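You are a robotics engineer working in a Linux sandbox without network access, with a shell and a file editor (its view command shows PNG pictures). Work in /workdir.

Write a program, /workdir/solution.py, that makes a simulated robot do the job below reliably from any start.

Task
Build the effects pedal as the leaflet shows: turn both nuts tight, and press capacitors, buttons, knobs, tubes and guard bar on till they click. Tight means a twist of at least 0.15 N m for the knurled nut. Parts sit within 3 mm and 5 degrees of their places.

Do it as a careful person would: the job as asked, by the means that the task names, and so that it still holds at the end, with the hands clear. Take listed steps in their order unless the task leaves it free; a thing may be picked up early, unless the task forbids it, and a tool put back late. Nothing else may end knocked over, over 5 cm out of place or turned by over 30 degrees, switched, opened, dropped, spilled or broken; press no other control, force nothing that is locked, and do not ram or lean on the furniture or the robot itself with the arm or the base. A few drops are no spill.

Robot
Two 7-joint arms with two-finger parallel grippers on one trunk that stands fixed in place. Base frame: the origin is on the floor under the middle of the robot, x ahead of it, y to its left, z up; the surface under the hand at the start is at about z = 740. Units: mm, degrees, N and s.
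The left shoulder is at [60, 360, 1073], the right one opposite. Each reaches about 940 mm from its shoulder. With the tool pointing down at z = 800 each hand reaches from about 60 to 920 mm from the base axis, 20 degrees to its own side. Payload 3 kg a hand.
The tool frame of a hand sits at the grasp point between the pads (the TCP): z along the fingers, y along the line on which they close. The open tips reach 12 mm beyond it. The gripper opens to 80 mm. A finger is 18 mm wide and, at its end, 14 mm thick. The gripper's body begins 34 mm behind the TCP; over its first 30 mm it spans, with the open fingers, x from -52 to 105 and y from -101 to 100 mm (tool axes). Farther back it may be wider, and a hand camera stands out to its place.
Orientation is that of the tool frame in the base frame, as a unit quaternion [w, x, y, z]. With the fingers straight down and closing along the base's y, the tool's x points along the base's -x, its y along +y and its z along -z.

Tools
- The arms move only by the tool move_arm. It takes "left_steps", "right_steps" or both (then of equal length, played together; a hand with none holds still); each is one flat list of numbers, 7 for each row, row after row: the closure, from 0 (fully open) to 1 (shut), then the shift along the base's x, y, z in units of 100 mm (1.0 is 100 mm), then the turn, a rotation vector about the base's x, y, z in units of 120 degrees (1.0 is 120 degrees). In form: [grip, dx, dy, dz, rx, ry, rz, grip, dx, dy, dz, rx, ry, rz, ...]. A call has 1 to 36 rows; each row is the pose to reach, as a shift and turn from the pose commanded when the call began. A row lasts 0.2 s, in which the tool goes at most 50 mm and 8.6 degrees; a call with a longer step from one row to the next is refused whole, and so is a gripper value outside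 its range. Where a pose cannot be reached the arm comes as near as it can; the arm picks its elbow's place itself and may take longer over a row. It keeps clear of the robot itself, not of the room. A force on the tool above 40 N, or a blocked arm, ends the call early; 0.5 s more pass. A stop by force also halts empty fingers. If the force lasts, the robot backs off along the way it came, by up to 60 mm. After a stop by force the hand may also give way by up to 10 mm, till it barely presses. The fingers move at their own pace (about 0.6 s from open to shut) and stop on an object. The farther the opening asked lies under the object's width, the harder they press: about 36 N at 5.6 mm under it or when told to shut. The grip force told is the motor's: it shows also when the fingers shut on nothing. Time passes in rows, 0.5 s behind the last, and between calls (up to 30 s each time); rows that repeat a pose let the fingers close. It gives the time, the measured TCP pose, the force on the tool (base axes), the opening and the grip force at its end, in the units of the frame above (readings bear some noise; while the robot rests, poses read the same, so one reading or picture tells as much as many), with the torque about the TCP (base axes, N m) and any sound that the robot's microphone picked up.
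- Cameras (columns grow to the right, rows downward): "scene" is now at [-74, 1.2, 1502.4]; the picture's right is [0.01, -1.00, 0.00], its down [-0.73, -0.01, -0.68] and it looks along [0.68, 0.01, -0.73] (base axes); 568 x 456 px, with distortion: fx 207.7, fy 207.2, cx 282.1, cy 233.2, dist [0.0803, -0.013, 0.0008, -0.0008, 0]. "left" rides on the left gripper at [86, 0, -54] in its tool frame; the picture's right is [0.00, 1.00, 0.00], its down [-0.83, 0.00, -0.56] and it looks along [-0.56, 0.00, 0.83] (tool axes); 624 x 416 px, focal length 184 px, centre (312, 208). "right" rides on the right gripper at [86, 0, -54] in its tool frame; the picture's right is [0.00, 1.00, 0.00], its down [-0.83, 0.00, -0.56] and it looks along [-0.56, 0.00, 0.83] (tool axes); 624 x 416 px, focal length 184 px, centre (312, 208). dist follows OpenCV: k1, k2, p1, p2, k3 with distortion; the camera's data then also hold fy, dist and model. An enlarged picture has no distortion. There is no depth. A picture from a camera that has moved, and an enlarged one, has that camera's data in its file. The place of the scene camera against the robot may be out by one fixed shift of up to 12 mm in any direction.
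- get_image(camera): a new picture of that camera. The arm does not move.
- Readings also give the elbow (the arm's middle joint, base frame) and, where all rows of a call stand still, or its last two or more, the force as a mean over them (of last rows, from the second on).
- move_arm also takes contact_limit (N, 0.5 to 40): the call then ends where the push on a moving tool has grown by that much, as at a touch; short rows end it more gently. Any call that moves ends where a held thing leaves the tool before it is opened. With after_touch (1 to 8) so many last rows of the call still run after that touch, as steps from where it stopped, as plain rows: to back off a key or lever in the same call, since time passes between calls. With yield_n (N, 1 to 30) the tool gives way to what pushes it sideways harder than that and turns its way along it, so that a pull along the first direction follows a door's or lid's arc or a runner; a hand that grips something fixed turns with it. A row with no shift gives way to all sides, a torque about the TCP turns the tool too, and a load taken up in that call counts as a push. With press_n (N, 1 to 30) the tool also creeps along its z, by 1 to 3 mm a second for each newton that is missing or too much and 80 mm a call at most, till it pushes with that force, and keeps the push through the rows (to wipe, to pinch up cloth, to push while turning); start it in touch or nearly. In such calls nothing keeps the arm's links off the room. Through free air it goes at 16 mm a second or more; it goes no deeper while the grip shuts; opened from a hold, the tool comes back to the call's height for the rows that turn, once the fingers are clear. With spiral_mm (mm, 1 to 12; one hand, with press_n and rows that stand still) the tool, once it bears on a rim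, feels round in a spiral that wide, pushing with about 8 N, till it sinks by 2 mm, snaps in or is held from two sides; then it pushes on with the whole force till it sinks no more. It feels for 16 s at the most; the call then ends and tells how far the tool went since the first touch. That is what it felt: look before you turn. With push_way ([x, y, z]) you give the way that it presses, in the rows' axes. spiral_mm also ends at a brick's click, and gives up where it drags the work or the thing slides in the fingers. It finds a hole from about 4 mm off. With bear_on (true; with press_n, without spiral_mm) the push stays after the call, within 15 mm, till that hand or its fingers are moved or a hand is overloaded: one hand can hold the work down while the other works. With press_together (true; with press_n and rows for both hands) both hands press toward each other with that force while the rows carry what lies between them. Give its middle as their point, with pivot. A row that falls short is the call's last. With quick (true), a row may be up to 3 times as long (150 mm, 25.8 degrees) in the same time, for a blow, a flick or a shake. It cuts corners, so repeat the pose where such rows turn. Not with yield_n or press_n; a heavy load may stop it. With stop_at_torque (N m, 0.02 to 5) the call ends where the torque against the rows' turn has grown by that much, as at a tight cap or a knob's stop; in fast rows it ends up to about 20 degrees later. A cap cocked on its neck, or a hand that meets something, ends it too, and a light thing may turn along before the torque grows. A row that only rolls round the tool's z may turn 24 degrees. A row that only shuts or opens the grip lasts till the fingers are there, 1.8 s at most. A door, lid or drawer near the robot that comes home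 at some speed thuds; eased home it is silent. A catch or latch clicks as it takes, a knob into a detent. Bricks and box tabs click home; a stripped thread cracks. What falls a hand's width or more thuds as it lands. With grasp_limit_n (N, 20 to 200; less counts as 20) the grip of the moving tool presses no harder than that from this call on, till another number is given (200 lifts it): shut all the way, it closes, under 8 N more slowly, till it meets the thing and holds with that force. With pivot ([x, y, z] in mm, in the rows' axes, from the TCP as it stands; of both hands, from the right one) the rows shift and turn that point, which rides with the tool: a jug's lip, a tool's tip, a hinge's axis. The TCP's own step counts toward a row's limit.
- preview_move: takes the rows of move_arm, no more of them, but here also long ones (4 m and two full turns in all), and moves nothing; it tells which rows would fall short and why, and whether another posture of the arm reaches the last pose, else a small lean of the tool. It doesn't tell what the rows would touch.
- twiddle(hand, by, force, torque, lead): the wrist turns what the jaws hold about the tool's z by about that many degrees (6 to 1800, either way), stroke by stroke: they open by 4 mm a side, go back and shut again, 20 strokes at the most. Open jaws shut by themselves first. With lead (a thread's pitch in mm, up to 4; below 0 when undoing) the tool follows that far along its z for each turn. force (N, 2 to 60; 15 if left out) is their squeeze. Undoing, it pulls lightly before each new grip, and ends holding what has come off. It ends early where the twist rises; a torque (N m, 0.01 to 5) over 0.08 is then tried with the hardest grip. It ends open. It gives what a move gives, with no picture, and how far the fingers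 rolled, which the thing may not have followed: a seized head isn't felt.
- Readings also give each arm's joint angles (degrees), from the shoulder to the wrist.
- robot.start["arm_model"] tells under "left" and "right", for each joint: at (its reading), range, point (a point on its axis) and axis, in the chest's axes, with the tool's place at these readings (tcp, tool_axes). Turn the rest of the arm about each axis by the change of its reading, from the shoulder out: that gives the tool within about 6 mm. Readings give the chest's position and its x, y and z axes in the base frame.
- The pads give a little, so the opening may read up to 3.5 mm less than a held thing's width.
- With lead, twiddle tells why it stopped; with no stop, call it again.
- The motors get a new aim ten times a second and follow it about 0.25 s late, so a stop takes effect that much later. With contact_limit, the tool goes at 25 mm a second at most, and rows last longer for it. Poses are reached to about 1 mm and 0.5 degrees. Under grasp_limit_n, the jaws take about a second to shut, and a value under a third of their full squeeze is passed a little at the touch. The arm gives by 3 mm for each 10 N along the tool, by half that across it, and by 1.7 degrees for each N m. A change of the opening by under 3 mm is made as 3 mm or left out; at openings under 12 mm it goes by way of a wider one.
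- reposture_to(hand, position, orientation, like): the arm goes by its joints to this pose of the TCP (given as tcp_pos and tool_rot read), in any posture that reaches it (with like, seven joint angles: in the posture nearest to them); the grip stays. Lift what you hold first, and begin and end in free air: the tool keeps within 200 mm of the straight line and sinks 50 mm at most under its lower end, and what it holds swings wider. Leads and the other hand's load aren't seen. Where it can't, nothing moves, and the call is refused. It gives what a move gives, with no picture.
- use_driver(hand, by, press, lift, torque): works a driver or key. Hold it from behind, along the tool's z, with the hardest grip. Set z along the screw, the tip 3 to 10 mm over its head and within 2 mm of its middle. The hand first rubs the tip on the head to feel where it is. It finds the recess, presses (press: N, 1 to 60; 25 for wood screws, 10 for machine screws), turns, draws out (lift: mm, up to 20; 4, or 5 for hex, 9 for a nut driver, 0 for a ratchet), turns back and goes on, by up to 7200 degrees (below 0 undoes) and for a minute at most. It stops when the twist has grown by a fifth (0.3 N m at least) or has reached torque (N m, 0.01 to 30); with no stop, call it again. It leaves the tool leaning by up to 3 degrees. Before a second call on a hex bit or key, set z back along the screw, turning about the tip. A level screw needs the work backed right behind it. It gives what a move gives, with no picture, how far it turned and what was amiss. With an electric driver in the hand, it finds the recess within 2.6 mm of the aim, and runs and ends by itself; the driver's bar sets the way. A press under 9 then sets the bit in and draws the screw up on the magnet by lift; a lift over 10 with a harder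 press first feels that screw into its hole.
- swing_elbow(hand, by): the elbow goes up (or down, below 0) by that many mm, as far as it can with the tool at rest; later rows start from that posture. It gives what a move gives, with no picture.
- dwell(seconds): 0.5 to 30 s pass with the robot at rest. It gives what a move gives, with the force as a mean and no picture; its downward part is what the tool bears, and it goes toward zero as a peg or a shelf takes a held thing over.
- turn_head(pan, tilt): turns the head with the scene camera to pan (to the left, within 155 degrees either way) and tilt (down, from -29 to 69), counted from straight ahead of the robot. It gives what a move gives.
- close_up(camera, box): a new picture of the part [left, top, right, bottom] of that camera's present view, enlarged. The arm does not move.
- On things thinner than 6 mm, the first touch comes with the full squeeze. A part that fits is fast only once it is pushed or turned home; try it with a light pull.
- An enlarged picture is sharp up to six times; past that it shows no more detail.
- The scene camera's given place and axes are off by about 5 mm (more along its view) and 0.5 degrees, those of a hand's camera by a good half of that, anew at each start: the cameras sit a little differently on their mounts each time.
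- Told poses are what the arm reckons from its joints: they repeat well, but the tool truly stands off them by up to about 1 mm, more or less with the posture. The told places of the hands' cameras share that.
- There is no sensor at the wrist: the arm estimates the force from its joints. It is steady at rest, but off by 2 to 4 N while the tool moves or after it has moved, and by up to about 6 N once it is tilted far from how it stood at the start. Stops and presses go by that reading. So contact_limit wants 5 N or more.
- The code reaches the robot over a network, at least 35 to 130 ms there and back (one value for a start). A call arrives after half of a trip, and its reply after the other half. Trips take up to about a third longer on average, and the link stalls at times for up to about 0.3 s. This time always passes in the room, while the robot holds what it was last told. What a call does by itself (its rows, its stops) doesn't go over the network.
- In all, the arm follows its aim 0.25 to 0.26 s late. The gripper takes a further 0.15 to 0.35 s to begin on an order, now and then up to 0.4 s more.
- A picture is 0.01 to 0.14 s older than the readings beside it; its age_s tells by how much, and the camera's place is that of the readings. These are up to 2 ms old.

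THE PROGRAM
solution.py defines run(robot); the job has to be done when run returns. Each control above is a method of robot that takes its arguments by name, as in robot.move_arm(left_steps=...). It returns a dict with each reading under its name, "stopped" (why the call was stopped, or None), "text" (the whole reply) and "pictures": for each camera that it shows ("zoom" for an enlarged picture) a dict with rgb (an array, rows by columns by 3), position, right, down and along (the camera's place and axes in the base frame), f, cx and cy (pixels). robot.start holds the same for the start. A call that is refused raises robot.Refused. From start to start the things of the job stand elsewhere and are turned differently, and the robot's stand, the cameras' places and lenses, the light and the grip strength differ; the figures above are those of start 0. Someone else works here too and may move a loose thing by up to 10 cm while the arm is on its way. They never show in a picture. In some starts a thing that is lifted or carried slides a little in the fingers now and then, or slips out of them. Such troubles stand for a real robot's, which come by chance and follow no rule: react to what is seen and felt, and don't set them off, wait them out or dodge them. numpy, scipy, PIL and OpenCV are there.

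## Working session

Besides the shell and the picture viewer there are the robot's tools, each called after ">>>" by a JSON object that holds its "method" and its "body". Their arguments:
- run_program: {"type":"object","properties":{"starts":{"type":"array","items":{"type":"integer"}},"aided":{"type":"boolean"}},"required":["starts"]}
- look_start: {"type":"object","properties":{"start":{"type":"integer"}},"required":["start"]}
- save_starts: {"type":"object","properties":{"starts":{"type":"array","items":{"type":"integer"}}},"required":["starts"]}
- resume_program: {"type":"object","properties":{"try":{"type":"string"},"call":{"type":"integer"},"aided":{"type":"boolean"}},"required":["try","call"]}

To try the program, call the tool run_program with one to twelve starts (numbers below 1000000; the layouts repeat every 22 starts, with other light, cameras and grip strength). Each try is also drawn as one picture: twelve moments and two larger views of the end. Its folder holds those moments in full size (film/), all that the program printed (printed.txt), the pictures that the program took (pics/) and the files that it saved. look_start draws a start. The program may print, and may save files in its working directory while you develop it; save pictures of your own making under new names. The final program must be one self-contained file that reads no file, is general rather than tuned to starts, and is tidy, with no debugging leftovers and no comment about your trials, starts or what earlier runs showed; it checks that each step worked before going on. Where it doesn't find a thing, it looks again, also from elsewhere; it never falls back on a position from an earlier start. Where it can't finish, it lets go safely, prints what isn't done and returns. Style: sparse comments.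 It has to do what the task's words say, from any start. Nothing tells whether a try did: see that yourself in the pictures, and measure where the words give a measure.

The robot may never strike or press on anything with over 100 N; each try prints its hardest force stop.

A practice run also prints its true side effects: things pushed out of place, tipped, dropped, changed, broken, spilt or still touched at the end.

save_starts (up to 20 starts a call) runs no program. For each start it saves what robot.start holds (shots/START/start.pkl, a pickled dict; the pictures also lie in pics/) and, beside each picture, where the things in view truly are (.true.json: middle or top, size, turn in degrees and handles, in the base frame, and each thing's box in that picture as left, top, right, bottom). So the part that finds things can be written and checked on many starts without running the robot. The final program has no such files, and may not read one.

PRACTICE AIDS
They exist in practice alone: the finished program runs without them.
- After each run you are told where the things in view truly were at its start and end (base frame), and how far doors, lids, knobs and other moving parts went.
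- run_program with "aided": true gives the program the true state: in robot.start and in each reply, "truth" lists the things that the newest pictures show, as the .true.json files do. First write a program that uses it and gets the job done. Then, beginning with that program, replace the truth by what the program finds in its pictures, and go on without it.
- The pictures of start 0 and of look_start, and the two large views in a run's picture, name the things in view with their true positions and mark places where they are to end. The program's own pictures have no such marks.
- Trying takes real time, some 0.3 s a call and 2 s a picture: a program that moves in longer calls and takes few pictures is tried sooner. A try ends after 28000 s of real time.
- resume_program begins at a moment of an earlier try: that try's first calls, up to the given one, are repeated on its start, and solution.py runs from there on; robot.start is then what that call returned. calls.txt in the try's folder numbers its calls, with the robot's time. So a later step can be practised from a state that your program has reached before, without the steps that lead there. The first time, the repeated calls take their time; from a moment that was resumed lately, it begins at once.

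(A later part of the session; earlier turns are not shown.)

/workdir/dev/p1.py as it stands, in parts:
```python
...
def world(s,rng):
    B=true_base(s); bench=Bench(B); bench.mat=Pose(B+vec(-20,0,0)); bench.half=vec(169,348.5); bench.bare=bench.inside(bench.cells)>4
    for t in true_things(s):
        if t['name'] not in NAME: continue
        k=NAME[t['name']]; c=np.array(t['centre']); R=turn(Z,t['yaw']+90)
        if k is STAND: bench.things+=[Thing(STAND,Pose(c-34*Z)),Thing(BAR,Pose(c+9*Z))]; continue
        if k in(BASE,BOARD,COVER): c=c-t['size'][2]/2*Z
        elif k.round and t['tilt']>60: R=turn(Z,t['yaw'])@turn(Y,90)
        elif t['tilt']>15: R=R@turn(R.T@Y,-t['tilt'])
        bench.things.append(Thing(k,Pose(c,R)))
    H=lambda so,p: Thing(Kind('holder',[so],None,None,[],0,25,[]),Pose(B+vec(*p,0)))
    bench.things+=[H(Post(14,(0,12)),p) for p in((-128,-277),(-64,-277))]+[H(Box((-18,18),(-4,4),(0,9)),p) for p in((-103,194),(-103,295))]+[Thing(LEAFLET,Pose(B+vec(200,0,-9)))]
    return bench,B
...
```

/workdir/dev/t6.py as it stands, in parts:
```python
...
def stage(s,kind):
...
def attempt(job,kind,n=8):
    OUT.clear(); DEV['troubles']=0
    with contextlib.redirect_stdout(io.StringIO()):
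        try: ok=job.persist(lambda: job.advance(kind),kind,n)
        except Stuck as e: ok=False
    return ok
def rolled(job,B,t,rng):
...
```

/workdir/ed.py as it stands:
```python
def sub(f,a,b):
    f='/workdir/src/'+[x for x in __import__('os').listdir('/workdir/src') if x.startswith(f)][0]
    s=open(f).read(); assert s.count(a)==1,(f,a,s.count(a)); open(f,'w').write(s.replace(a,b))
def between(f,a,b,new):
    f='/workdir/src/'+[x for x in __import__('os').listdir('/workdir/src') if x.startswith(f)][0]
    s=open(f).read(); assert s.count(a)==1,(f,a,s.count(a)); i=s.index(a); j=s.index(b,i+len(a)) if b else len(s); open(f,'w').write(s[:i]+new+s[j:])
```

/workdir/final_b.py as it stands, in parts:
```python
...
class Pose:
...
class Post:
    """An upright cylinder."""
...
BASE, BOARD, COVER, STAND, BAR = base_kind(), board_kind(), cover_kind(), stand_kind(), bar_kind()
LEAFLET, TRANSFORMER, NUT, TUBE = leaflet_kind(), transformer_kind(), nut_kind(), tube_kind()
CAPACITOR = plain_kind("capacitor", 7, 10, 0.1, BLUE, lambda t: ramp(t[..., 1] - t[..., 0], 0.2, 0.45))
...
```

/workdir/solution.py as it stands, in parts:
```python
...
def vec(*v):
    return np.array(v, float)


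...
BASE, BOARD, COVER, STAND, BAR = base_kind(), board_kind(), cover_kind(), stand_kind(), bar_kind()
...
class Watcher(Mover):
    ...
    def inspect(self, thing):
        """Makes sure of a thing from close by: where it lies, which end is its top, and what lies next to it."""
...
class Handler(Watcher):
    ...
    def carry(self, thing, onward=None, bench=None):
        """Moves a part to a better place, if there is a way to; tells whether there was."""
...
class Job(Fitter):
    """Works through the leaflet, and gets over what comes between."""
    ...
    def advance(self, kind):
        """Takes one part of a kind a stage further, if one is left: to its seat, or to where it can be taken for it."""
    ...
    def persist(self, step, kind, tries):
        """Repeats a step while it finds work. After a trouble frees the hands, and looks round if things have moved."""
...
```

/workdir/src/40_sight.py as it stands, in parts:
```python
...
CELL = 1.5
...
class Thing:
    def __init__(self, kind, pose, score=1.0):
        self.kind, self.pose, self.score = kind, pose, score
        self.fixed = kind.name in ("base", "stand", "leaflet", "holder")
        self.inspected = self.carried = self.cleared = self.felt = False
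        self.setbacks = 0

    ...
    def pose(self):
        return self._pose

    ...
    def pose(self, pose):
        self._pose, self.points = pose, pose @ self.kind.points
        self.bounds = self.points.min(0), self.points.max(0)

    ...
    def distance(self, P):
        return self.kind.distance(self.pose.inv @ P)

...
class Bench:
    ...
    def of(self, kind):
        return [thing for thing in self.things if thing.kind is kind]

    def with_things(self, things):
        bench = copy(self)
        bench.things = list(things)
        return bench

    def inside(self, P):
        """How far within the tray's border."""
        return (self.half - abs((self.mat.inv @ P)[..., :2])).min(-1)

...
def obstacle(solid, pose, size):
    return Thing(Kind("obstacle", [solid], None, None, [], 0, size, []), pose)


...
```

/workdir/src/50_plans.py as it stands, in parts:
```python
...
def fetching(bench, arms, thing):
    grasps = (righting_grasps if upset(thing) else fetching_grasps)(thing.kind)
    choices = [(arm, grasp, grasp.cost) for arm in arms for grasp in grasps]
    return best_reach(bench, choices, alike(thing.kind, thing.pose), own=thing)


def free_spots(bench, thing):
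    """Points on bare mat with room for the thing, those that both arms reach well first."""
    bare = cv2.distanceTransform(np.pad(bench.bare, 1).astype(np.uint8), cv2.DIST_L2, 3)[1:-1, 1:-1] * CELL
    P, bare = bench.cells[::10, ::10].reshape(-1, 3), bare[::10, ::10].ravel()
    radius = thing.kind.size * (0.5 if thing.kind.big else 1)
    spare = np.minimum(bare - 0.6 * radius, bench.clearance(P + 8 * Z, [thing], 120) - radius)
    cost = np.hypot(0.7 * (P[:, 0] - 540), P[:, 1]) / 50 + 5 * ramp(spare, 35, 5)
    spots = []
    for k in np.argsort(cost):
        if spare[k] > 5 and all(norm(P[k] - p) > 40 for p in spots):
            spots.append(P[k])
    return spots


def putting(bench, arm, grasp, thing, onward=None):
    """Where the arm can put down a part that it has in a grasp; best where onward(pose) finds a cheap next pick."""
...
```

```bash
cd /workdir && cat > /tmp/e.py <<'E'
from ed import *
sub('40','''"leaflet", "holder")''','''"leaflet", "obstacle")''')
sub('50','''    bare = cv2.distanceTransform(np.pad(bench.bare, 1).astype(np.uint8), cv2.DIST_L2, 3)[1:-1, 1:-1] * CELL
''','''    under = (thing.distance(bench.cells + 5 * Z) < 20) & (bench.inside(bench.cells) > 4) & (thing.kind is COVER)
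    bare = cv2.distanceTransform(np.pad(bench.bare | under, 1).astype(np.uint8), cv2.DIST_L2, 3)[1:-1, 1:-1] * CELL
''')
E
PYTHONPATH=/workdir python /tmp/e.py; sed -i "s/Kind('holder'/Kind('obstacle'/" dev/p1.py; grep -n '"holder"' src/*; cd dev && cat > t9.py <<'E'
from t7 import *
rng=np.random.default_rng(int(sys.argv[1])); bad=0; N=int(sys.argv[2])
for i in range(N):
    s=int(rng.integers(22)); kind=[TRANSFORMER,CAPACITOR,CAPACITOR][rng.integers(3)]
    job,B,t=stage(s,kind); b=job.bench; c=b.of(COVER)[0]
    while rolled(job,B,t,rng)!='cover': pass
    berth=b.with_things([*b.things,obstacle(Post(40,(-10,10)),Pose(t.pose.p),42)])
    f=fetching(b,job.arms,c); p=f and putting(berth,f.arm,f.grasp,c); at=(t.pose.p-B)[:2].round(); t0=time.time(); was=c.pose.p
    ok=attempt(job,kind,4); bad+=not ok
    print('OK ' if ok else 'BAD',i,s,kind.name,at,'cover shift',p and (p.pose.p-was).round(),p and round(b.inside(p.pose@COVER.points).min()),round(time.time()-t0),[o[:24] for o in OUT[:5]],flush=True)
print('bad',bad)
E
for k in 1 2; do (OMP_NUM_THREADS=1 timeout 400 python t9.py $k 22 > /tmp/f$k.txt 2>&1 &) ; done; sleep 200; cat /tmp/f[12].txt
```

```text
OK  0 10 capacitor [ 37. 178.] cover shift [-2. 41.  0.] -4 4 ['cov:l0>', 'cap:l2.']
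OK  1 7 transformer [ 98. 182.] cover shift [-41.  -7.   0.] -27 1 ['cov:l1>', 'tra:l4.']
OK  2 14 capacitor [-34. 167.] cover shift [30. 15.  0.] -16 2 ['cap:l5>', 'cap:l1H.']
OK  3 9 capacitor [ -7. 212.] cover shift [39. -3.  0.] -42 6 ['cap:l10>', 'cap:l0H.']
OK  4 12 capacitor [-34. 198.] cover shift [-165. -240.    0.] -3 7 ['cov:l1>', 'cap:l5^10.']
OK  5 9 transformer [-57. 246.] cover shift [ 39. -93.   0.] -11 1 ['cov:l0>', 'tra:l4.']
OK  6 2 capacitor [-34. 259.] cover shift [ 30. -75.   0.] -16 6 ['cov:l0>', 'cap:l1.']
OK  7 17 transformer [-73. 223.] cover shift [  5. -61.   0.] 37 0 ['tra:l11^30.']
OK  8 2 transformer [-19. 143.] cover shift [30.  0.  0.] -16 1 ['tra:l8>', 'tra:l4.']
OK  9 18 capacitor [ 12. 202.] cover shift [ 2. 19.  0.] -42 6 ['cov:l0>', 'cap:l1>', 'cap:r4H^10.']
OK  10 6 capacitor [ 14. 280.] cover shift [ -8. -51.   0.] -11 2 ['cap:l4>', 'cap:r1H.']
OK  11 21 capacitor [-25. 158.] cover shift [30. 15.  0.] -16 3 ['cap:r5>', 'cap:l0H.']
OK  12 10 capacitor [ 20. 175.] cover shift [13. 26.  0.] -31 5 ['cap:l12>', 'cap:r1H.']
OK  13 0 capacitor [109. 238.] cover shift [-165. -180.    0.] -3 3 ['cap:l11>', 'cap:l0H.']
OK  14 12 transformer [-50. 208.] cover shift [-165. -240.    0.] -3 1 ['tra:l7>', 'tra:r4.']
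OK  15 11 capacitor [ 43. 194.] cover shift [-2. 36.  0.] -19 12 ['cov:l0>', 'cap:l2H.']
OK  16 4 capacitor [-14. 190.] cover shift [42. -8.  0.] -31 2 ['cap:l4>', 'cap:l0H.']
OK  17 11 transformer [-44. 188.] cover shift [28. -9.  0.] -16 1 ['tra:l7>', 'tra:l4.']
OK  18 14 capacitor [ 80. 156.] cover shift [-30.  15.   0.] -12 4 ['cap:r8>', 'cap:l1H.']
OK  19 9 capacitor [-52. 265.] cover shift [  24. -123.    0.] 4 8 ['cov:l0>', 'cap:l1.']
OK  20 0 capacitor [-34. 296.] cover shift [-30. -75.   0.] 64 4 ['cap:l6>', 'cap:r1.']
OK  21 8 transformer [-51. 159.] cover shift [ 45. -75.   0.] -11 0 ['tra:l6.']
bad 0
OK  0 18 transformer [ 24. 170.] cover shift [2. 4. 0.] -31 1 ['tra:l3>', 'tra:r4.']
OK  1 19 transformer [  3. 142.] cover shift [26. 38.  0.] -16 2 ['cov:l0>', 'tra:l4.']
OK  2 10 transformer [ 10. 161.] cover shift [-2. 26.  0.] 4 1 ['tra:l3>', 'tra:l5.']
OK  3 10 capacitor [-22. 239.] cover shift [13. 41.  0.] -42 3 ['cap:l10>', 'cap:r1H.']
OK  4 13 capacitor [ 73. 203.] cover shift None None 3 ['cap:l10>', 'cap:r4H^10.']
OK  5 6 transformer [  5. 231.] cover shift [-158. -396.    0.] 57 1 ['tra:l4>', 'tra:l4.']
OK  6 4 capacitor [-61. 282.] cover shift [ -33. -113.    0.] 64 10 ['cov:l0>', 'cap:r4H.']
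OK  7 14 capacitor [ 31. 153.] cover shift [30. 30.  0.] 4 8 ['cap:r10>', 'cap:l0H.']
OK  8 18 capacitor [ 99. 186.] cover shift [-73.   4.   0.] -27 3 ['cov:l0>', 'cap:l7^20.']
OK  9 17 capacitor [-10. 157.] cover shift [ 5. 44.  0.] -27 11 ['cov:l0>', 'cap:l1>', 'cap:r0H.']
OK  10 8 capacitor [ 62. 153.] cover shift [-30.  30.   0.] -27 6 ['cap:r9>', 'cap:l1H.']
OK  11 10 transformer [ 88. 171.] cover shift [-62.  26.   0.] -27 1 ['tra:l8>', 'tra:l5.']
OK  12 14 capacitor [-34. 180.] cover shift [30. 30.  0.] -27 5 ['cap:l6>', 'cap:r1.']
OK  13 19 capacitor [ 30. 149.] cover shift [-169. -172.    0.] -3 9 ['cov:l0>', 'cap:l0>', 'cap:r0H.']
OK  14 18 capacitor [ 13. 228.] cover shift None None 1 ['cap:l6>', 'cap:r4H^10.']
OK  15 16 transformer [-35. 227.] cover shift [41. -4.  0.] -6 0 ['tra:l9.']
OK  16 19 capacitor [-38. 270.] cover shift [-169. -172.    0.] -3 5 ['cov:l0>', 'cap:l2.']
OK  17 12 capacitor [ -6. 153.] cover shift [-165. -240.    0.] -3 8 ['cap:l12>', 'cap:r4H^10.']
OK  18 3 capacitor [-14. 229.] cover shift [ 46. -70.   0.] -8 5 ['cap:l8>', 'cap:l2.']
BAD 19 13 capacitor [ 62. 210.] cover shift None None 11 ['!!there is no way to tak', '!!there is no way to tak', '!!there is no way to tak', '!!there is no way to tak']
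OK  20 7 capacitor [ 98. 205.] cover shift [-56. -22.   0.] -12 4 ['cap:l8>', 'cap:r1H.']
OK  21 10 capacitor [-12. 173.] cover shift [-2. 26.  0.] -27 1 ['cap:l1>', 'cap:r1H.']
bad 1
```

```bash
cd /workdir && cat build.py && ls *.py && cat > x_cover.py <<'E'


def run(robot):
    DEV['live'] = True
    job = Job(robot)
    DEV['job'] = job
    job.persist(job.set_up, None, 3)
    rng = np.random.default_rng(int(abs(job.base.pose.p[0] * 100)))
    def shift():
        cover = job.current = job.bench.of(COVER)[0]
        job.inspect(cover)
        at = cover.pose @ vec(*[(-72, -85), (-72, 0), (0, -90), (-72, 60)][rng.integers(4)], 7)
        berth = job.bench.with_things([*job.bench.things, obstacle(Post(40, (-10, 10)), Pose(at), 42)])
        was = cover.pose.p
        print('carried', job.carry(cover, bench=berth), (cover.pose.p - was).round(), job.bench.inside(cover.points).min().round())
    job.persist(shift, COVER, 3)
    try:
        for kind, count in list(Counter(seat.kind for seat in job.seats).items())[:4]:
            if kind in (BOARD, COVER):
                job.persist(job.clear_around, kind, 10)
            print(kind.name, job.persist(lambda: job.advance(kind), kind, 6 + 7 * count))
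    except Stuck as e:
        print('stuck', e)
    job.persist(job.withdraw, None, 6)
E
python build.py x_cover.py && tail -5 solution.py
```

```text
import sys,glob,re
final='--final' in sys.argv
extra=[a for a in sys.argv[1:] if a.endswith('.py')]
out=''
for f in sorted(glob.glob('/workdir/src/*.py')):
    if final and 'dev' in f: continue
    out+=open(f).read()
for f in extra: out+='\n'+open(f).read()
if final: out=''.join(l for l in out.splitlines(True) if '#DEV' not in l)
else: out+="\nDEV['live']=True\n"
compile(out,'solution.py','exec')
open('/workdir/solution.py','w').write(out); print(len(out.splitlines()),'lines')
build.py
ed.py
final_a.py
final_b.py
lg.py
mont.py
solution.py
tr.py
truth.py
2630 lines
    except Stuck as e:
        print('stuck', e)
    job.persist(job.withdraw, None, 6)

DEV['live']=True
```

>>> {"method": "run_program", "body": {"starts": [5,14,10,18,19,9], "aided": true}}

```text
start 5: the program ran to its end; ended at 373 s after 233 calls; force stops 0; side effects: none; picture: runs/034_start5/film.png
truly, at the start (base frame, mm): circuit board middle [600.0, 235.0, 778.0], turned -90.0 degrees; transformer middle [767.0, -130.0, 761.0], turned -2.0 degrees; pedal cover middle [740.0, 235.0, 772.0], turned -90.0 degrees; blue capacitor middle [550.0, 26.0, 756.0], turned -59.0 degrees; blue capacitor middle [579.0, 135.0, 756.0], turned -45.0 degrees; knurled nut middle [686.0, 123.0, 754.0], turned -165.0 degrees; knurled nut middle [592.0, -75.0, 754.0], turned -61.0 degrees; foot button middle [835.0, -65.0, 756.0], turned -71.0 degrees; foot button middle [525.0, -80.0, 756.0], turned -178.0 degrees; cream knob middle [625.0, -202.0, 757.0], turned 141.0 degrees; yellow knob middle [755.0, -262.0, 757.0], turned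 -70.0 degrees; teal knob middle [816.0, 52.0, 757.0], turned -85.0 degrees; amplifier tube middle [581.0, -121.0, 759.0], turned -93.0 degrees; amplifier tube middle [683.0, -174.0, 759.0], turned -43.0 degrees; guard bar middle [790.0, -240.0, 783.0], turned -90.0 degrees; pedal base middle [705.0, -10.0, 783.0], turned -90.0 degrees
truly, at the end (base frame, mm): circuit board middle [732.0, -9.0, 787.0], turned -90.0 degrees; transformer middle [672.0, -10.0, 772.0], turned 90.0 degrees; pedal cover middle [706.0, -9.0, 778.0], turned -90.0 degrees; blue capacitor middle [746.0, 44.0, 779.0], turned -136.0 degrees; blue capacitor middle [746.0, -62.0, 779.0], turned 106.0 degrees; knurled nut middle [686.0, 123.0, 754.0], turned -165.0 degrees; knurled nut middle [592.0, -75.0, 754.0], turned -61.0 degrees; foot button middle [835.0, -65.0, 756.0], turned -71.0 degrees; foot button middle [525.0, -80.0, 756.0], turned -178.0 degrees; cream knob middle [625.0, -202.0, 757.0], turned 141.0 degrees; yellow knob middle [755.0, -262.0, 757.0], turned -70.0 degrees; teal knob middle [573.0, -18.0, 757.0], turned -85.0 degrees; amplifier tube middle [582.0, -121.0, 759.0], turned -93.0 degrees; amplifier tube middle [683.0, -174.0, 759.0], turned -43.0 degrees; guard bar middle [790.0, -240.0, 783.0], turned -90.0 degrees
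carried True [15. 30.  1.] 10.0
circuit board True
transformer True
capacitor True
cover True

start 14: the program ran to its end; ended at 379 s after 252 calls; force stops 0; side effects: none; picture: runs/034_start14/film.png
truly, at the start (base frame, mm): circuit board middle [500.0, 235.0, 778.0], turned -90.0 degrees; transformer middle [426.0, 60.0, 761.0], turned 135.0 degrees; pedal cover middle [640.0, 235.0, 772.0], turned -90.0 degrees; blue capacitor middle [557.0, 128.0, 756.0], turned 40.0 degrees; blue capacitor middle [639.0, -190.0, 756.0], turned 91.0 degrees; knurled nut middle [457.0, 120.0, 754.0], turned -40.0 degrees; knurled nut middle [704.0, -94.0, 754.0], turned 100.0 degrees; foot button middle [428.0, -43.0, 756.0], turned 3.0 degrees; foot button middle [703.0, -8.0, 756.0], turned -161.0 degrees; cream knob middle [731.0, -226.0, 757.0], turned 178.0 degrees; yellow knob middle [416.0, -233.0, 757.0], turned -129.0 degrees; teal knob middle [732.0, 129.0, 757.0], turned -60.0 degrees; amplifier tube middle [591.0, -241.0, 759.0], turned 3.0 degrees; amplifier tube middle [498.0, -247.0, 759.0], turned 88.0 degrees; guard bar middle [690.0, -240.0, 783.0], turned -90.0 degrees; pedal base middle [605.0, -10.0, 783.0], turned -90.0 degrees
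truly, at the end (base frame, mm): circuit board middle [632.0, -10.0, 787.0], turned -90.0 degrees; transformer middle [571.0, -10.0, 772.0], turned 90.0 degrees; pedal cover middle [606.0, -11.0, 778.0], turned -90.0 degrees; blue capacitor middle [646.0, 43.0, 779.0], turned 48.0 degrees; blue capacitor middle [646.0, -63.0, 779.0], turned -51.0 degrees; knurled nut middle [457.0, 120.0, 754.0], turned -40.0 degrees; knurled nut middle [704.0, -94.0, 754.0], turned 100.0 degrees; foot button middle [428.0, -43.0, 756.0], turned 3.0 degrees; foot button middle [703.0, -8.0, 756.0], turned -161.0 degrees; cream knob middle [731.0, -226.0, 757.0], turned 178.0 degrees; yellow knob middle [416.0, -233.0, 757.0], turned -129.0 degrees; teal knob middle [732.0, 129.0, 757.0], turned -60.0 degrees; amplifier tube middle [591.0, -241.0, 759.0], turned 3.0 degrees; amplifier tube middle [498.0, -247.0, 759.0], turned 88.0 degrees; guard bar middle [690.0, -240.0, 783.0], turned -90.0 degrees; teal t-shirt middle [879.0, 482.0, 783.0], its own corners (two of the hem, then the upper outer ends) [[971.0, 492.0, 743.0], [868.0, 467.0, 743.0], [962.0, 594.0, 755.0], [947.0, 423.0, 741.0]], the middle of its top edge [769.0, 514.0, 745.0], 12% lying open
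Setback: the cover seems to have moved.
Setback: the cover is not where it was seen.
carried False [0. 0. 0.] -8.0
circuit board True
transformer True
capacitor True
cover True

start 10: the program ran to its end; ended at 550 s after 363 calls; force stops 0; side effects: none; picture: runs/034_start10/film.png
truly, at the start (base frame, mm): circuit board middle [606.0, 185.0, 770.0], turned -63.0 degrees; transformer middle [756.0, 224.0, 761.0], turned -105.0 degrees; pedal cover middle [822.0, 339.0, 772.0], turned -176.0 degrees; blue capacitor middle [658.0, 90.0, 756.0], turned -4.0 degrees; blue capacitor middle [892.0, -90.0, 756.0], turned -31.0 degrees; knurled nut middle [729.0, -54.0, 754.0], turned 161.0 degrees; knurled nut middle [567.0, 51.0, 754.0], turned 19.0 degrees; foot button middle [627.0, -41.0, 756.0], turned 35.0 degrees; foot button middle [622.0, 72.0, 756.0], turned -178.0 degrees; cream knob middle [863.0, 155.0, 757.0], turned 161.0 degrees; yellow knob middle [809.0, -102.0, 757.0], turned 172.0 degrees; teal knob middle [546.0, -109.0, 749.0], turned -75.0 degrees; amplifier tube middle [580.0, -22.0, 759.0], turned 110.0 degrees; amplifier tube middle [659.0, -150.0, 759.0], turned -170.0 degrees; guard bar middle [840.0, -140.0, 783.0], turned -90.0 degrees; pedal base middle [755.0, 90.0, 783.0], turned -90.0 degrees
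truly, at the end (base frame, mm): circuit board middle [782.0, 91.0, 787.0], turned -90.0 degrees; transformer middle [722.0, 91.0, 772.0], turned -90.0 degrees; pedal cover middle [756.0, 91.0, 778.0], turned -90.0 degrees; blue capacitor middle [796.0, 144.0, 779.0], turned -106.0 degrees; blue capacitor middle [796.0, 38.0, 779.0], turned -171.0 degrees; knurled nut middle [729.0, -54.0, 754.0], turned 161.0 degrees; knurled nut middle [567.0, 51.0, 754.0], turned 19.0 degrees; foot button middle [627.0, -41.0, 756.0], turned 35.0 degrees; foot button middle [622.0, 72.0, 756.0], turned -178.0 degrees; cream knob middle [639.0, 21.0, 757.0], turned -153.0 degrees; yellow knob middle [809.0, -102.0, 757.0], turned 172.0 degrees; teal knob middle [546.0, -109.0, 749.0], turned -75.0 degrees; amplifier tube middle [580.0, -22.0, 759.0], turned 110.0 degrees; amplifier tube middle [659.0, -150.0, 759.0], turned -170.0 degrees; guard bar middle [780.0, -149.0, 754.0], turned 180.0 degrees
carried True [ 12. -36.   1.] -31.0
circuit board True
transformer True
Setback: the capacitor seems to have moved.
Setback: the capacitor is not where it was seen.
capacitor True
cover True

start 18: the program ran to its end; ended at 366 s after 236 calls; force stops 0; side effects: none; picture: runs/034_start18/film.png
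truly, at the start (base frame, mm): circuit board middle [655.0, 117.0, 770.0], turned 4.0 degrees; transformer middle [552.0, 262.0, 757.0], turned 80.0 degrees; pedal cover middle [833.0, 261.0, 772.0], turned 97.0 degrees; blue capacitor middle [547.0, -179.0, 747.0], turned 165.0 degrees; blue capacitor middle [619.0, -165.0, 756.0], turned 80.0 degrees; knurled nut middle [577.0, -267.0, 754.0], turned -92.0 degrees; knurled nut middle [775.0, -124.0, 754.0], turned 26.0 degrees; foot button middle [793.0, -220.0, 756.0], turned -166.0 degrees; foot button middle [696.0, -188.0, 756.0], turned 77.0 degrees; cream knob middle [764.0, -180.0, 757.0], turned 167.0 degrees; yellow knob middle [791.0, -280.0, 757.0], turned -94.0 degrees; teal knob middle [843.0, -149.0, 757.0], turned -120.0 degrees; amplifier tube middle [623.0, -38.0, 759.0], turned 168.0 degrees; amplifier tube middle [600.0, -92.0, 759.0], turned 167.0 degrees; guard bar middle [840.0, -240.0, 783.0], turned -90.0 degrees; pedal base middle [755.0, -10.0, 783.0], turned -90.0 degrees
truly, at the end (base frame, mm): circuit board middle [783.0, -11.0, 787.0], turned -90.0 degrees; transformer middle [723.0, -10.0, 772.0], turned 90.0 degrees; pedal cover middle [757.0, -11.0, 778.0], turned -90.0 degrees; blue capacitor middle [797.0, -64.0, 779.0], turned -139.0 degrees; blue capacitor middle [797.0, 42.0, 779.0], turned -133.0 degrees; knurled nut middle [658.0, -212.0, 754.0], turned -89.0 degrees; knurled nut middle [775.0, -124.0, 754.0], turned 26.0 degrees; foot button middle [793.0, -220.0, 756.0], turned -166.0 degrees; foot button middle [696.0, -188.0, 756.0], turned 77.0 degrees; cream knob middle [764.0, -180.0, 757.0], turned 167.0 degrees; yellow knob middle [791.0, -280.0, 757.0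], turned -94.0 degrees; teal knob middle [843.0, -149.0, 757.0], turned -120.0 degrees; amplifier tube middle [623.0, -38.0, 759.0], turned 168.0 degrees; amplifier tube middle [600.0, -92.0, 759.0], turned 167.0 degrees; guard bar middle [840.0, -240.0, 783.0], turned -90.0 degrees
carried True [-44. -57.   1.] 12.0
circuit board True
transformer True
capacitor True
cover True

start 19: the program ran to its end; ended at 427 s after 278 calls; force stops 0; side effects: none; picture: runs/034_start19/film.png
truly, at the start (base frame, mm): circuit board middle [539.0, 346.0, 774.0], turned -118.0 degrees; transformer middle [522.0, -175.0, 761.0], turned 69.0 degrees; pedal cover middle [744.0, 312.0, 772.0], turned -14.0 degrees; blue capacitor middle [831.0, 155.0, 756.0], turned -58.0 degrees; blue capacitor middle [585.0, 211.0, 756.0], turned -62.0 degrees; knurled nut middle [666.0, -57.0, 754.0], turned -108.0 degrees; knurled nut middle [809.0, 95.0, 754.0], turned -157.0 degrees; foot button middle [516.0, 38.0, 756.0], turned 35.0 degrees; foot button middle [833.0, -1.0, 756.0], turned -57.0 degrees; cream knob middle [833.0, -80.0, 757.0], turned 119.0 degrees; yellow knob middle [614.0, -133.0, 757.0], turned 105.0 degrees; teal knob middle [831.0, -155.0, 757.0], turned 4.0 degrees; amplifier tube middle [565.0, -3.0, 759.0], turned -154.0 degrees; amplifier tube middle [662.0, -121.0, 759.0], turned 51.0 degrees; guard bar middle [790.0, -140.0, 783.0], turned -90.0 degrees; pedal base middle [705.0, 90.0, 783.0], turned -90.0 degrees
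truly, at the end (base frame, mm): circuit board middle [732.0, 91.0, 787.0], turned -90.0 degrees; transformer middle [672.0, 91.0, 772.0], turned 90.0 degrees; pedal cover middle [706.0, 90.0, 778.0], turned -90.0 degrees; blue capacitor middle [746.0, 144.0, 779.0], turned -131.0 degrees; blue capacitor middle [746.0, 38.0, 779.0], turned 133.0 degrees; knurled nut middle [666.0, -57.0, 754.0], turned -108.0 degrees; knurled nut middle [809.0, 95.0, 754.0], turned -157.0 degrees; foot button middle [516.0, 38.0, 756.0], turned 35.0 degrees; foot button middle [833.0, -1.0, 756.0], turned -57.0 degrees; cream knob middle [833.0, -80.0, 757.0], turned 119.0 degrees; yellow knob middle [614.0, -133.0, 757.0], turned 105.0 degrees; teal knob middle [831.0, -155.0, 757.0], turned 4.0 degrees; amplifier tube middle [565.0, -3.0, 759.0], turned -154.0 degrees; amplifier tube middle [662.0, -121.0, 759.0], turned 51.0 degrees; guard bar middle [790.0, -140.0, 783.0], turned -90.0 degrees
carried True [42.  9.  0.] -33.0
circuit board True
transformer True
capacitor True
cover True

start 9: the program ran to its end; ended at 443 s after 283 calls; force stops 0; side effects: none; picture: runs/034_start9/film.png
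truly, at the start (base frame, mm): circuit board middle [293.0, 268.0, 770.0], turned 76.0 degrees; transformer middle [421.0, 137.0, 761.0], turned -68.0 degrees; pedal cover middle [496.0, 283.0, 772.0], turned -138.0 degrees; blue capacitor middle [563.0, 70.0, 756.0], turned -12.0 degrees; blue capacitor middle [275.0, 28.0, 756.0], turned 0.0 degrees; knurled nut middle [277.0, -90.0, 754.0], turned 145.0 degrees; knurled nut middle [390.0, -239.0, 754.0], turned -49.0 degrees; foot button middle [283.0, -179.0, 756.0], turned -66.0 degrees; foot button middle [338.0, -91.0, 756.0], turned -107.0 degrees; cream knob middle [584.0, -12.0, 757.0], turned 124.0 degrees; yellow knob middle [269.0, -22.0, 757.0], turned 43.0 degrees; teal knob middle [506.0, -137.0, 757.0], turned -159.0 degrees; amplifier tube middle [549.0, -77.0, 759.0], turned 86.0 degrees; amplifier tube middle [278.0, -296.0, 759.0], turned 84.0 degrees; guard bar middle [540.0, -240.0, 783.0], turned -90.0 degrees; pedal base middle [455.0, -10.0, 783.0], turned -90.0 degrees
truly, at the end (base frame, mm): circuit board middle [483.0, -10.0, 787.0], turned -90.0 degrees; transformer middle [422.0, -10.0, 772.0], turned -90.0 degrees; pedal cover middle [457.0, -10.0, 778.0], turned -90.0 degrees; blue capacitor middle [497.0, 43.0, 779.0], turned 50.0 degrees; knurled nut middle [277.0, -90.0, 754.0], turned 145.0 degrees; knurled nut middle [390.0, -239.0, 754.0], turned -49.0 degrees; foot button middle [283.0, -179.0, 756.0], turned -66.0 degrees; foot button middle [338.0, -91.0, 756.0], turned -107.0 degrees; cream knob middle [584.0, -12.0, 757.0], turned 124.0 degrees; yellow knob middle [269.0, -22.0, 757.0], turned 43.0 degrees; teal knob middle [506.0, -137.0, 757.0], turned -159.0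 degrees; amplifier tube middle [549.0, -77.0, 759.0], turned 86.0 degrees; amplifier tube middle [278.0, -296.0, 759.0], turned 84.0 degrees; guard bar middle [540.0, -240.0, 783.0], turned -90.0 degrees; teal t-shirt middle [729.0, 482.0, 783.0], its own corners (two of the hem, then the upper outer ends) [[821.0, 492.0, 743.0], [718.0, 467.0, 743.0], [812.0, 594.0, 755.0], [797.0, 423.0, 741.0]], the middle of its top edge [619.0, 514.0, 745.0], 12% lying open; purple plug middle [721.0, -567.0, 746.0], turned 90.0 degrees
carried True [ 54. -78.   0.] -9.0
circuit board True
transformer True
Setback: the capacitor is not where it was seen.
capacitor True
cover True
```

```bash
cd /workdir && grep -E "^(CARRY|PLAN|TROUBLE|CLEAR|DONE|NOT)" runs/034_start10/log.txt | cut -c1-170; echo; grep -E "^(CARRY|PLAN|TROUBLE|CLEAR)" runs/029_start10/log.txt | cut -c1-170 | head -20; echo;  grep -E "^(CARRY|PLAN|TROUBLE|CLEAR|see cover)" runs/034_start14/log.txt | cut -c1-170 | head
```

```text
CARRY cover ('left', 0.2, 34, 1) to [834.4 305.1 749.1]
CLEAR cream knob [862.3 157.  757.4]
CARRY cream knob ('left', 4.1, 29.0, 24) to [639.4  20.1 757.6]
PLAN circuit board [606.4 186.  750.6] ('left', 2.2, 80) t 113.5
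DONE circuit board TRUE d [ 0.5  1.  19.1] tilt 0 yaw -90.0 t 143.5
PLAN transformer [756.9 224.3 760.9] ('left', 4.5, 40) t 147.3
DONE transformer TRUE d [-0.2  0.3 -0.6] tilt 0 yaw -90.0 t 174.0
PLAN capacitor [658.6  89.6 756. ] None t 176.3
CARRY capacitor ('left', 1.6, np.float64(30.0), 0) to [609.4 -99.9 756.1]
PLAN capacitor [609.5 -99.9 756.1] ('right', 0.7, np.float64(24.0)) t 207.3
DONE capacitor TRUE d [-1.1 -0.8 -0.3] tilt 0 yaw -105.0 t 297.6
PLAN capacitor [892.4 -89.5 755.9] None t 305.9
CARRY capacitor None to None
CARRY guard bar ('right', 3.2, 22, 42) to [ 774.4 -159.9  766.7]
PLAN capacitor [892.9 -89.8 755.9] None t 338.5
CARRY capacitor ('right', 14.4, np.float64(32.12435565297673), 34) to [609.4 -99.9 756.1]
TROUBLE the capacitor seems to have moved
TROUBLE the capacitor is not where it was seen
PLAN capacitor [858.1 -45.2 756. ] None t 376.0
CARRY capacitor ('right', 7.4, np.float64(19.00000000006284), 34) to [609.4 -99.9 756.1]
PLAN capacitor [611.6 -99.  756. ] ('right', 14.7, np.float64(24.0)) t 412.6
PLAN capacitor [609.3 -98.9 759.1] ('left', 4.2, 24) t 467.2
DONE capacitor TRUE d [-0.6 -0.4 -1. ] tilt 0 yaw -171.0 t 497.5
PLAN cover [834.  306.  749.4] ('left', 3.1, 34) t 505.2
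DONE cover TRUE d [-1.6 -0.7 22.3] tilt 0 yaw -90.0 t 542.6

CLEAR cream knob [862.2 156.9 757.6]
CARRY cream knob ('left', 3.8, 29.0, 24) to [639.5  20.7 757.8]
PLAN circuit board [605.9 186.1 750.4] ('left', 2.2, 80) t 95.8
PLAN transformer [756.7 224.4 761. ] ('left', 4.3, 40) t 131.9
PLAN capacitor [658.8  89.9 756.2] None t 161.6
CARRY capacitor ('left', 1.7, np.float64(30.0), 0) to [609.5 -99.3 756.3]
PLAN capacitor [610.4 -99.8 756.3] ('right', 0.7, np.float64(24.0)) t 193.4
PLAN capacitor [892.  -90.4 756.1] None t 393.4
CARRY capacitor None to None
CARRY guard bar ('right', 3.2, 22, 42) to [ 774.5 -159.3  766.9]
PLAN capacitor [892.  -90.6 756.1] None t 424.9
CARRY capacitor ('right', 12.9, np.float64(34.320508075697674), 34) to [609.5 -99.3 756.3]
PLAN capacitor [611.4 -99.8 756. ] ('right', 15.0, np.float64(24.0)) t 460.3
PLAN capacitor [611.  -98.9 759.3] ('left', 4.4, 24) t 514.9
PLAN cover [821.1 341.2 749.4] ('left', 6.1, 34) t 547.9
PLAN nut [729.8 -54.  754.3] ('right', 1.6, 34) t 620.4
PLAN nut [567.2  51.8 754.2] ('left', 1.9, 34) t 857.2
PLAN button [623.1  71.9 756.7] ('left', 0.3, 33.0) t 1103.8
PLAN button [628.3 -41.  756.7] ('left', 0.1, 33.0) t 1145.0
PLAN cream knob [640.6  21.  757.8] ('left', 0.5, 29.0) t 1177.2

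see cover [24] 0.91 [639.7 234.4 749.7] [-0.1 -0.3 -0.1  0.1 -0.2  0.1] tilt 0.25 TRUE d [ 0.3  0.6 22.3] tilt 0 yaw -90.0
CARRY cover ('left', 0.4, 34, 0) to [639.5 265.2 749.5]
see cover [25] 0.08 [645.1 238.8 749.6] [ 5.3  4.4 -0.1 -0.3  0.5  0.5] tilt 0.75 TRUE d [40.9 27.2 22.4] tilt 0 yaw -91.0
TROUBLE the cover seems to have moved
see cover [26] 0.1 [645.7 242.3 749.5] [ 6.   7.9 -0.2  0.1 -0.1 -1.1] tilt 0.18 TRUE d [40.3 23.7 22.5] tilt 0 yaw -91.0
TROUBLE the cover is not where it was seen
see cover [36] 0.88 [686.1 265.5 749.5] [-0.2  0.   0.1  0.2 -0.3  0.1] tilt 0.13 TRUE d [-0.1  0.5 22.5] tilt 0 yaw -91.0
CARRY cover ('left', 0.3, 34, 0) to None
PLAN circuit board [500.  234.4 758.1] ('left', 0.9, 80) t 113.1
PLAN transformer [426.   59.5 761.2] ('left', 3.9, 40) t 147.0
```

```bash
cd /workdir && python build.py --final && python -c "import solution" && cp solution.py final_c.py && diff final_b.py solution.py; awk 'length>132' solution.py | wc -l
```

```text
2529 lines
882c882
<         self.fixed = kind.name in ("base", "stand", "leaflet", "holder")
---
>         self.fixed = kind.name in ("base", "stand", "leaflet", "obstacle")
1208a1209,1212
> def obstacle(solid, pose, size):
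>     return Thing(Kind("obstacle", [solid], None, None, [], 0, size, []), pose)
> 
> 
1216c1220
<         holders.append(Thing(Kind("holder", [solid], None, None, [], 0, np.hypot(a, b) + 6, []), pose))
---
>         holders.append(obstacle(solid, pose, np.hypot(a, b) + 6))
1422c1426
<         sides += [(a, 6 - abs(wrap(a - 45, 90)) / 10, [0]) for a in range(0, 180, 15) if a % 90]
---
>         sides += [(a, 6 - abs(wrap(a - 45, 90)) / 10, [0] if 30 < a < 150 else offsets) for a in range(0, 180, 15) if a % 90]
1562c1566,1567
<     bare = cv2.distanceTransform(np.pad(bench.bare, 1).astype(np.uint8), cv2.DIST_L2, 3)[1:-1, 1:-1] * CELL
---
>     under = (thing.distance(bench.cells + 5 * Z) < 20) & (bench.inside(bench.cells) > 4) & (thing.kind is COVER)
>     bare = cv2.distanceTransform(np.pad(bench.bare | under, 1).astype(np.uint8), cv2.DIST_L2, 3)[1:-1, 1:-1] * CELL
2441c2446
<         near = sorted((t for t in self.bench.things if t is not thing and not t.fixed and gap(t) < 100), key=gap)
---
>         near = [t for t in self.bench.things if t is not thing and not t.fixed and gap(t) < 100]
2443,2446c2448,2454
<             other = self.current = next((t for t in near if in_the_way([t])), near[0])
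<             self.inspect(other)
<             if self.carry(other):
<                 return
---
>             berth = self.bench.with_things([*self.bench.things, obstacle(Post(40, (-10, 10)), Pose(thing.pose.p), 42)])
>             for other in sorted(near, key=lambda t: (not in_the_way([t]), t.kind.big, gap(t))):
>                 self.current = other
>                 self.inspect(other)
>                 if self.carry(other, bench=berth):
>                     return
>         self.current = thing
0
```

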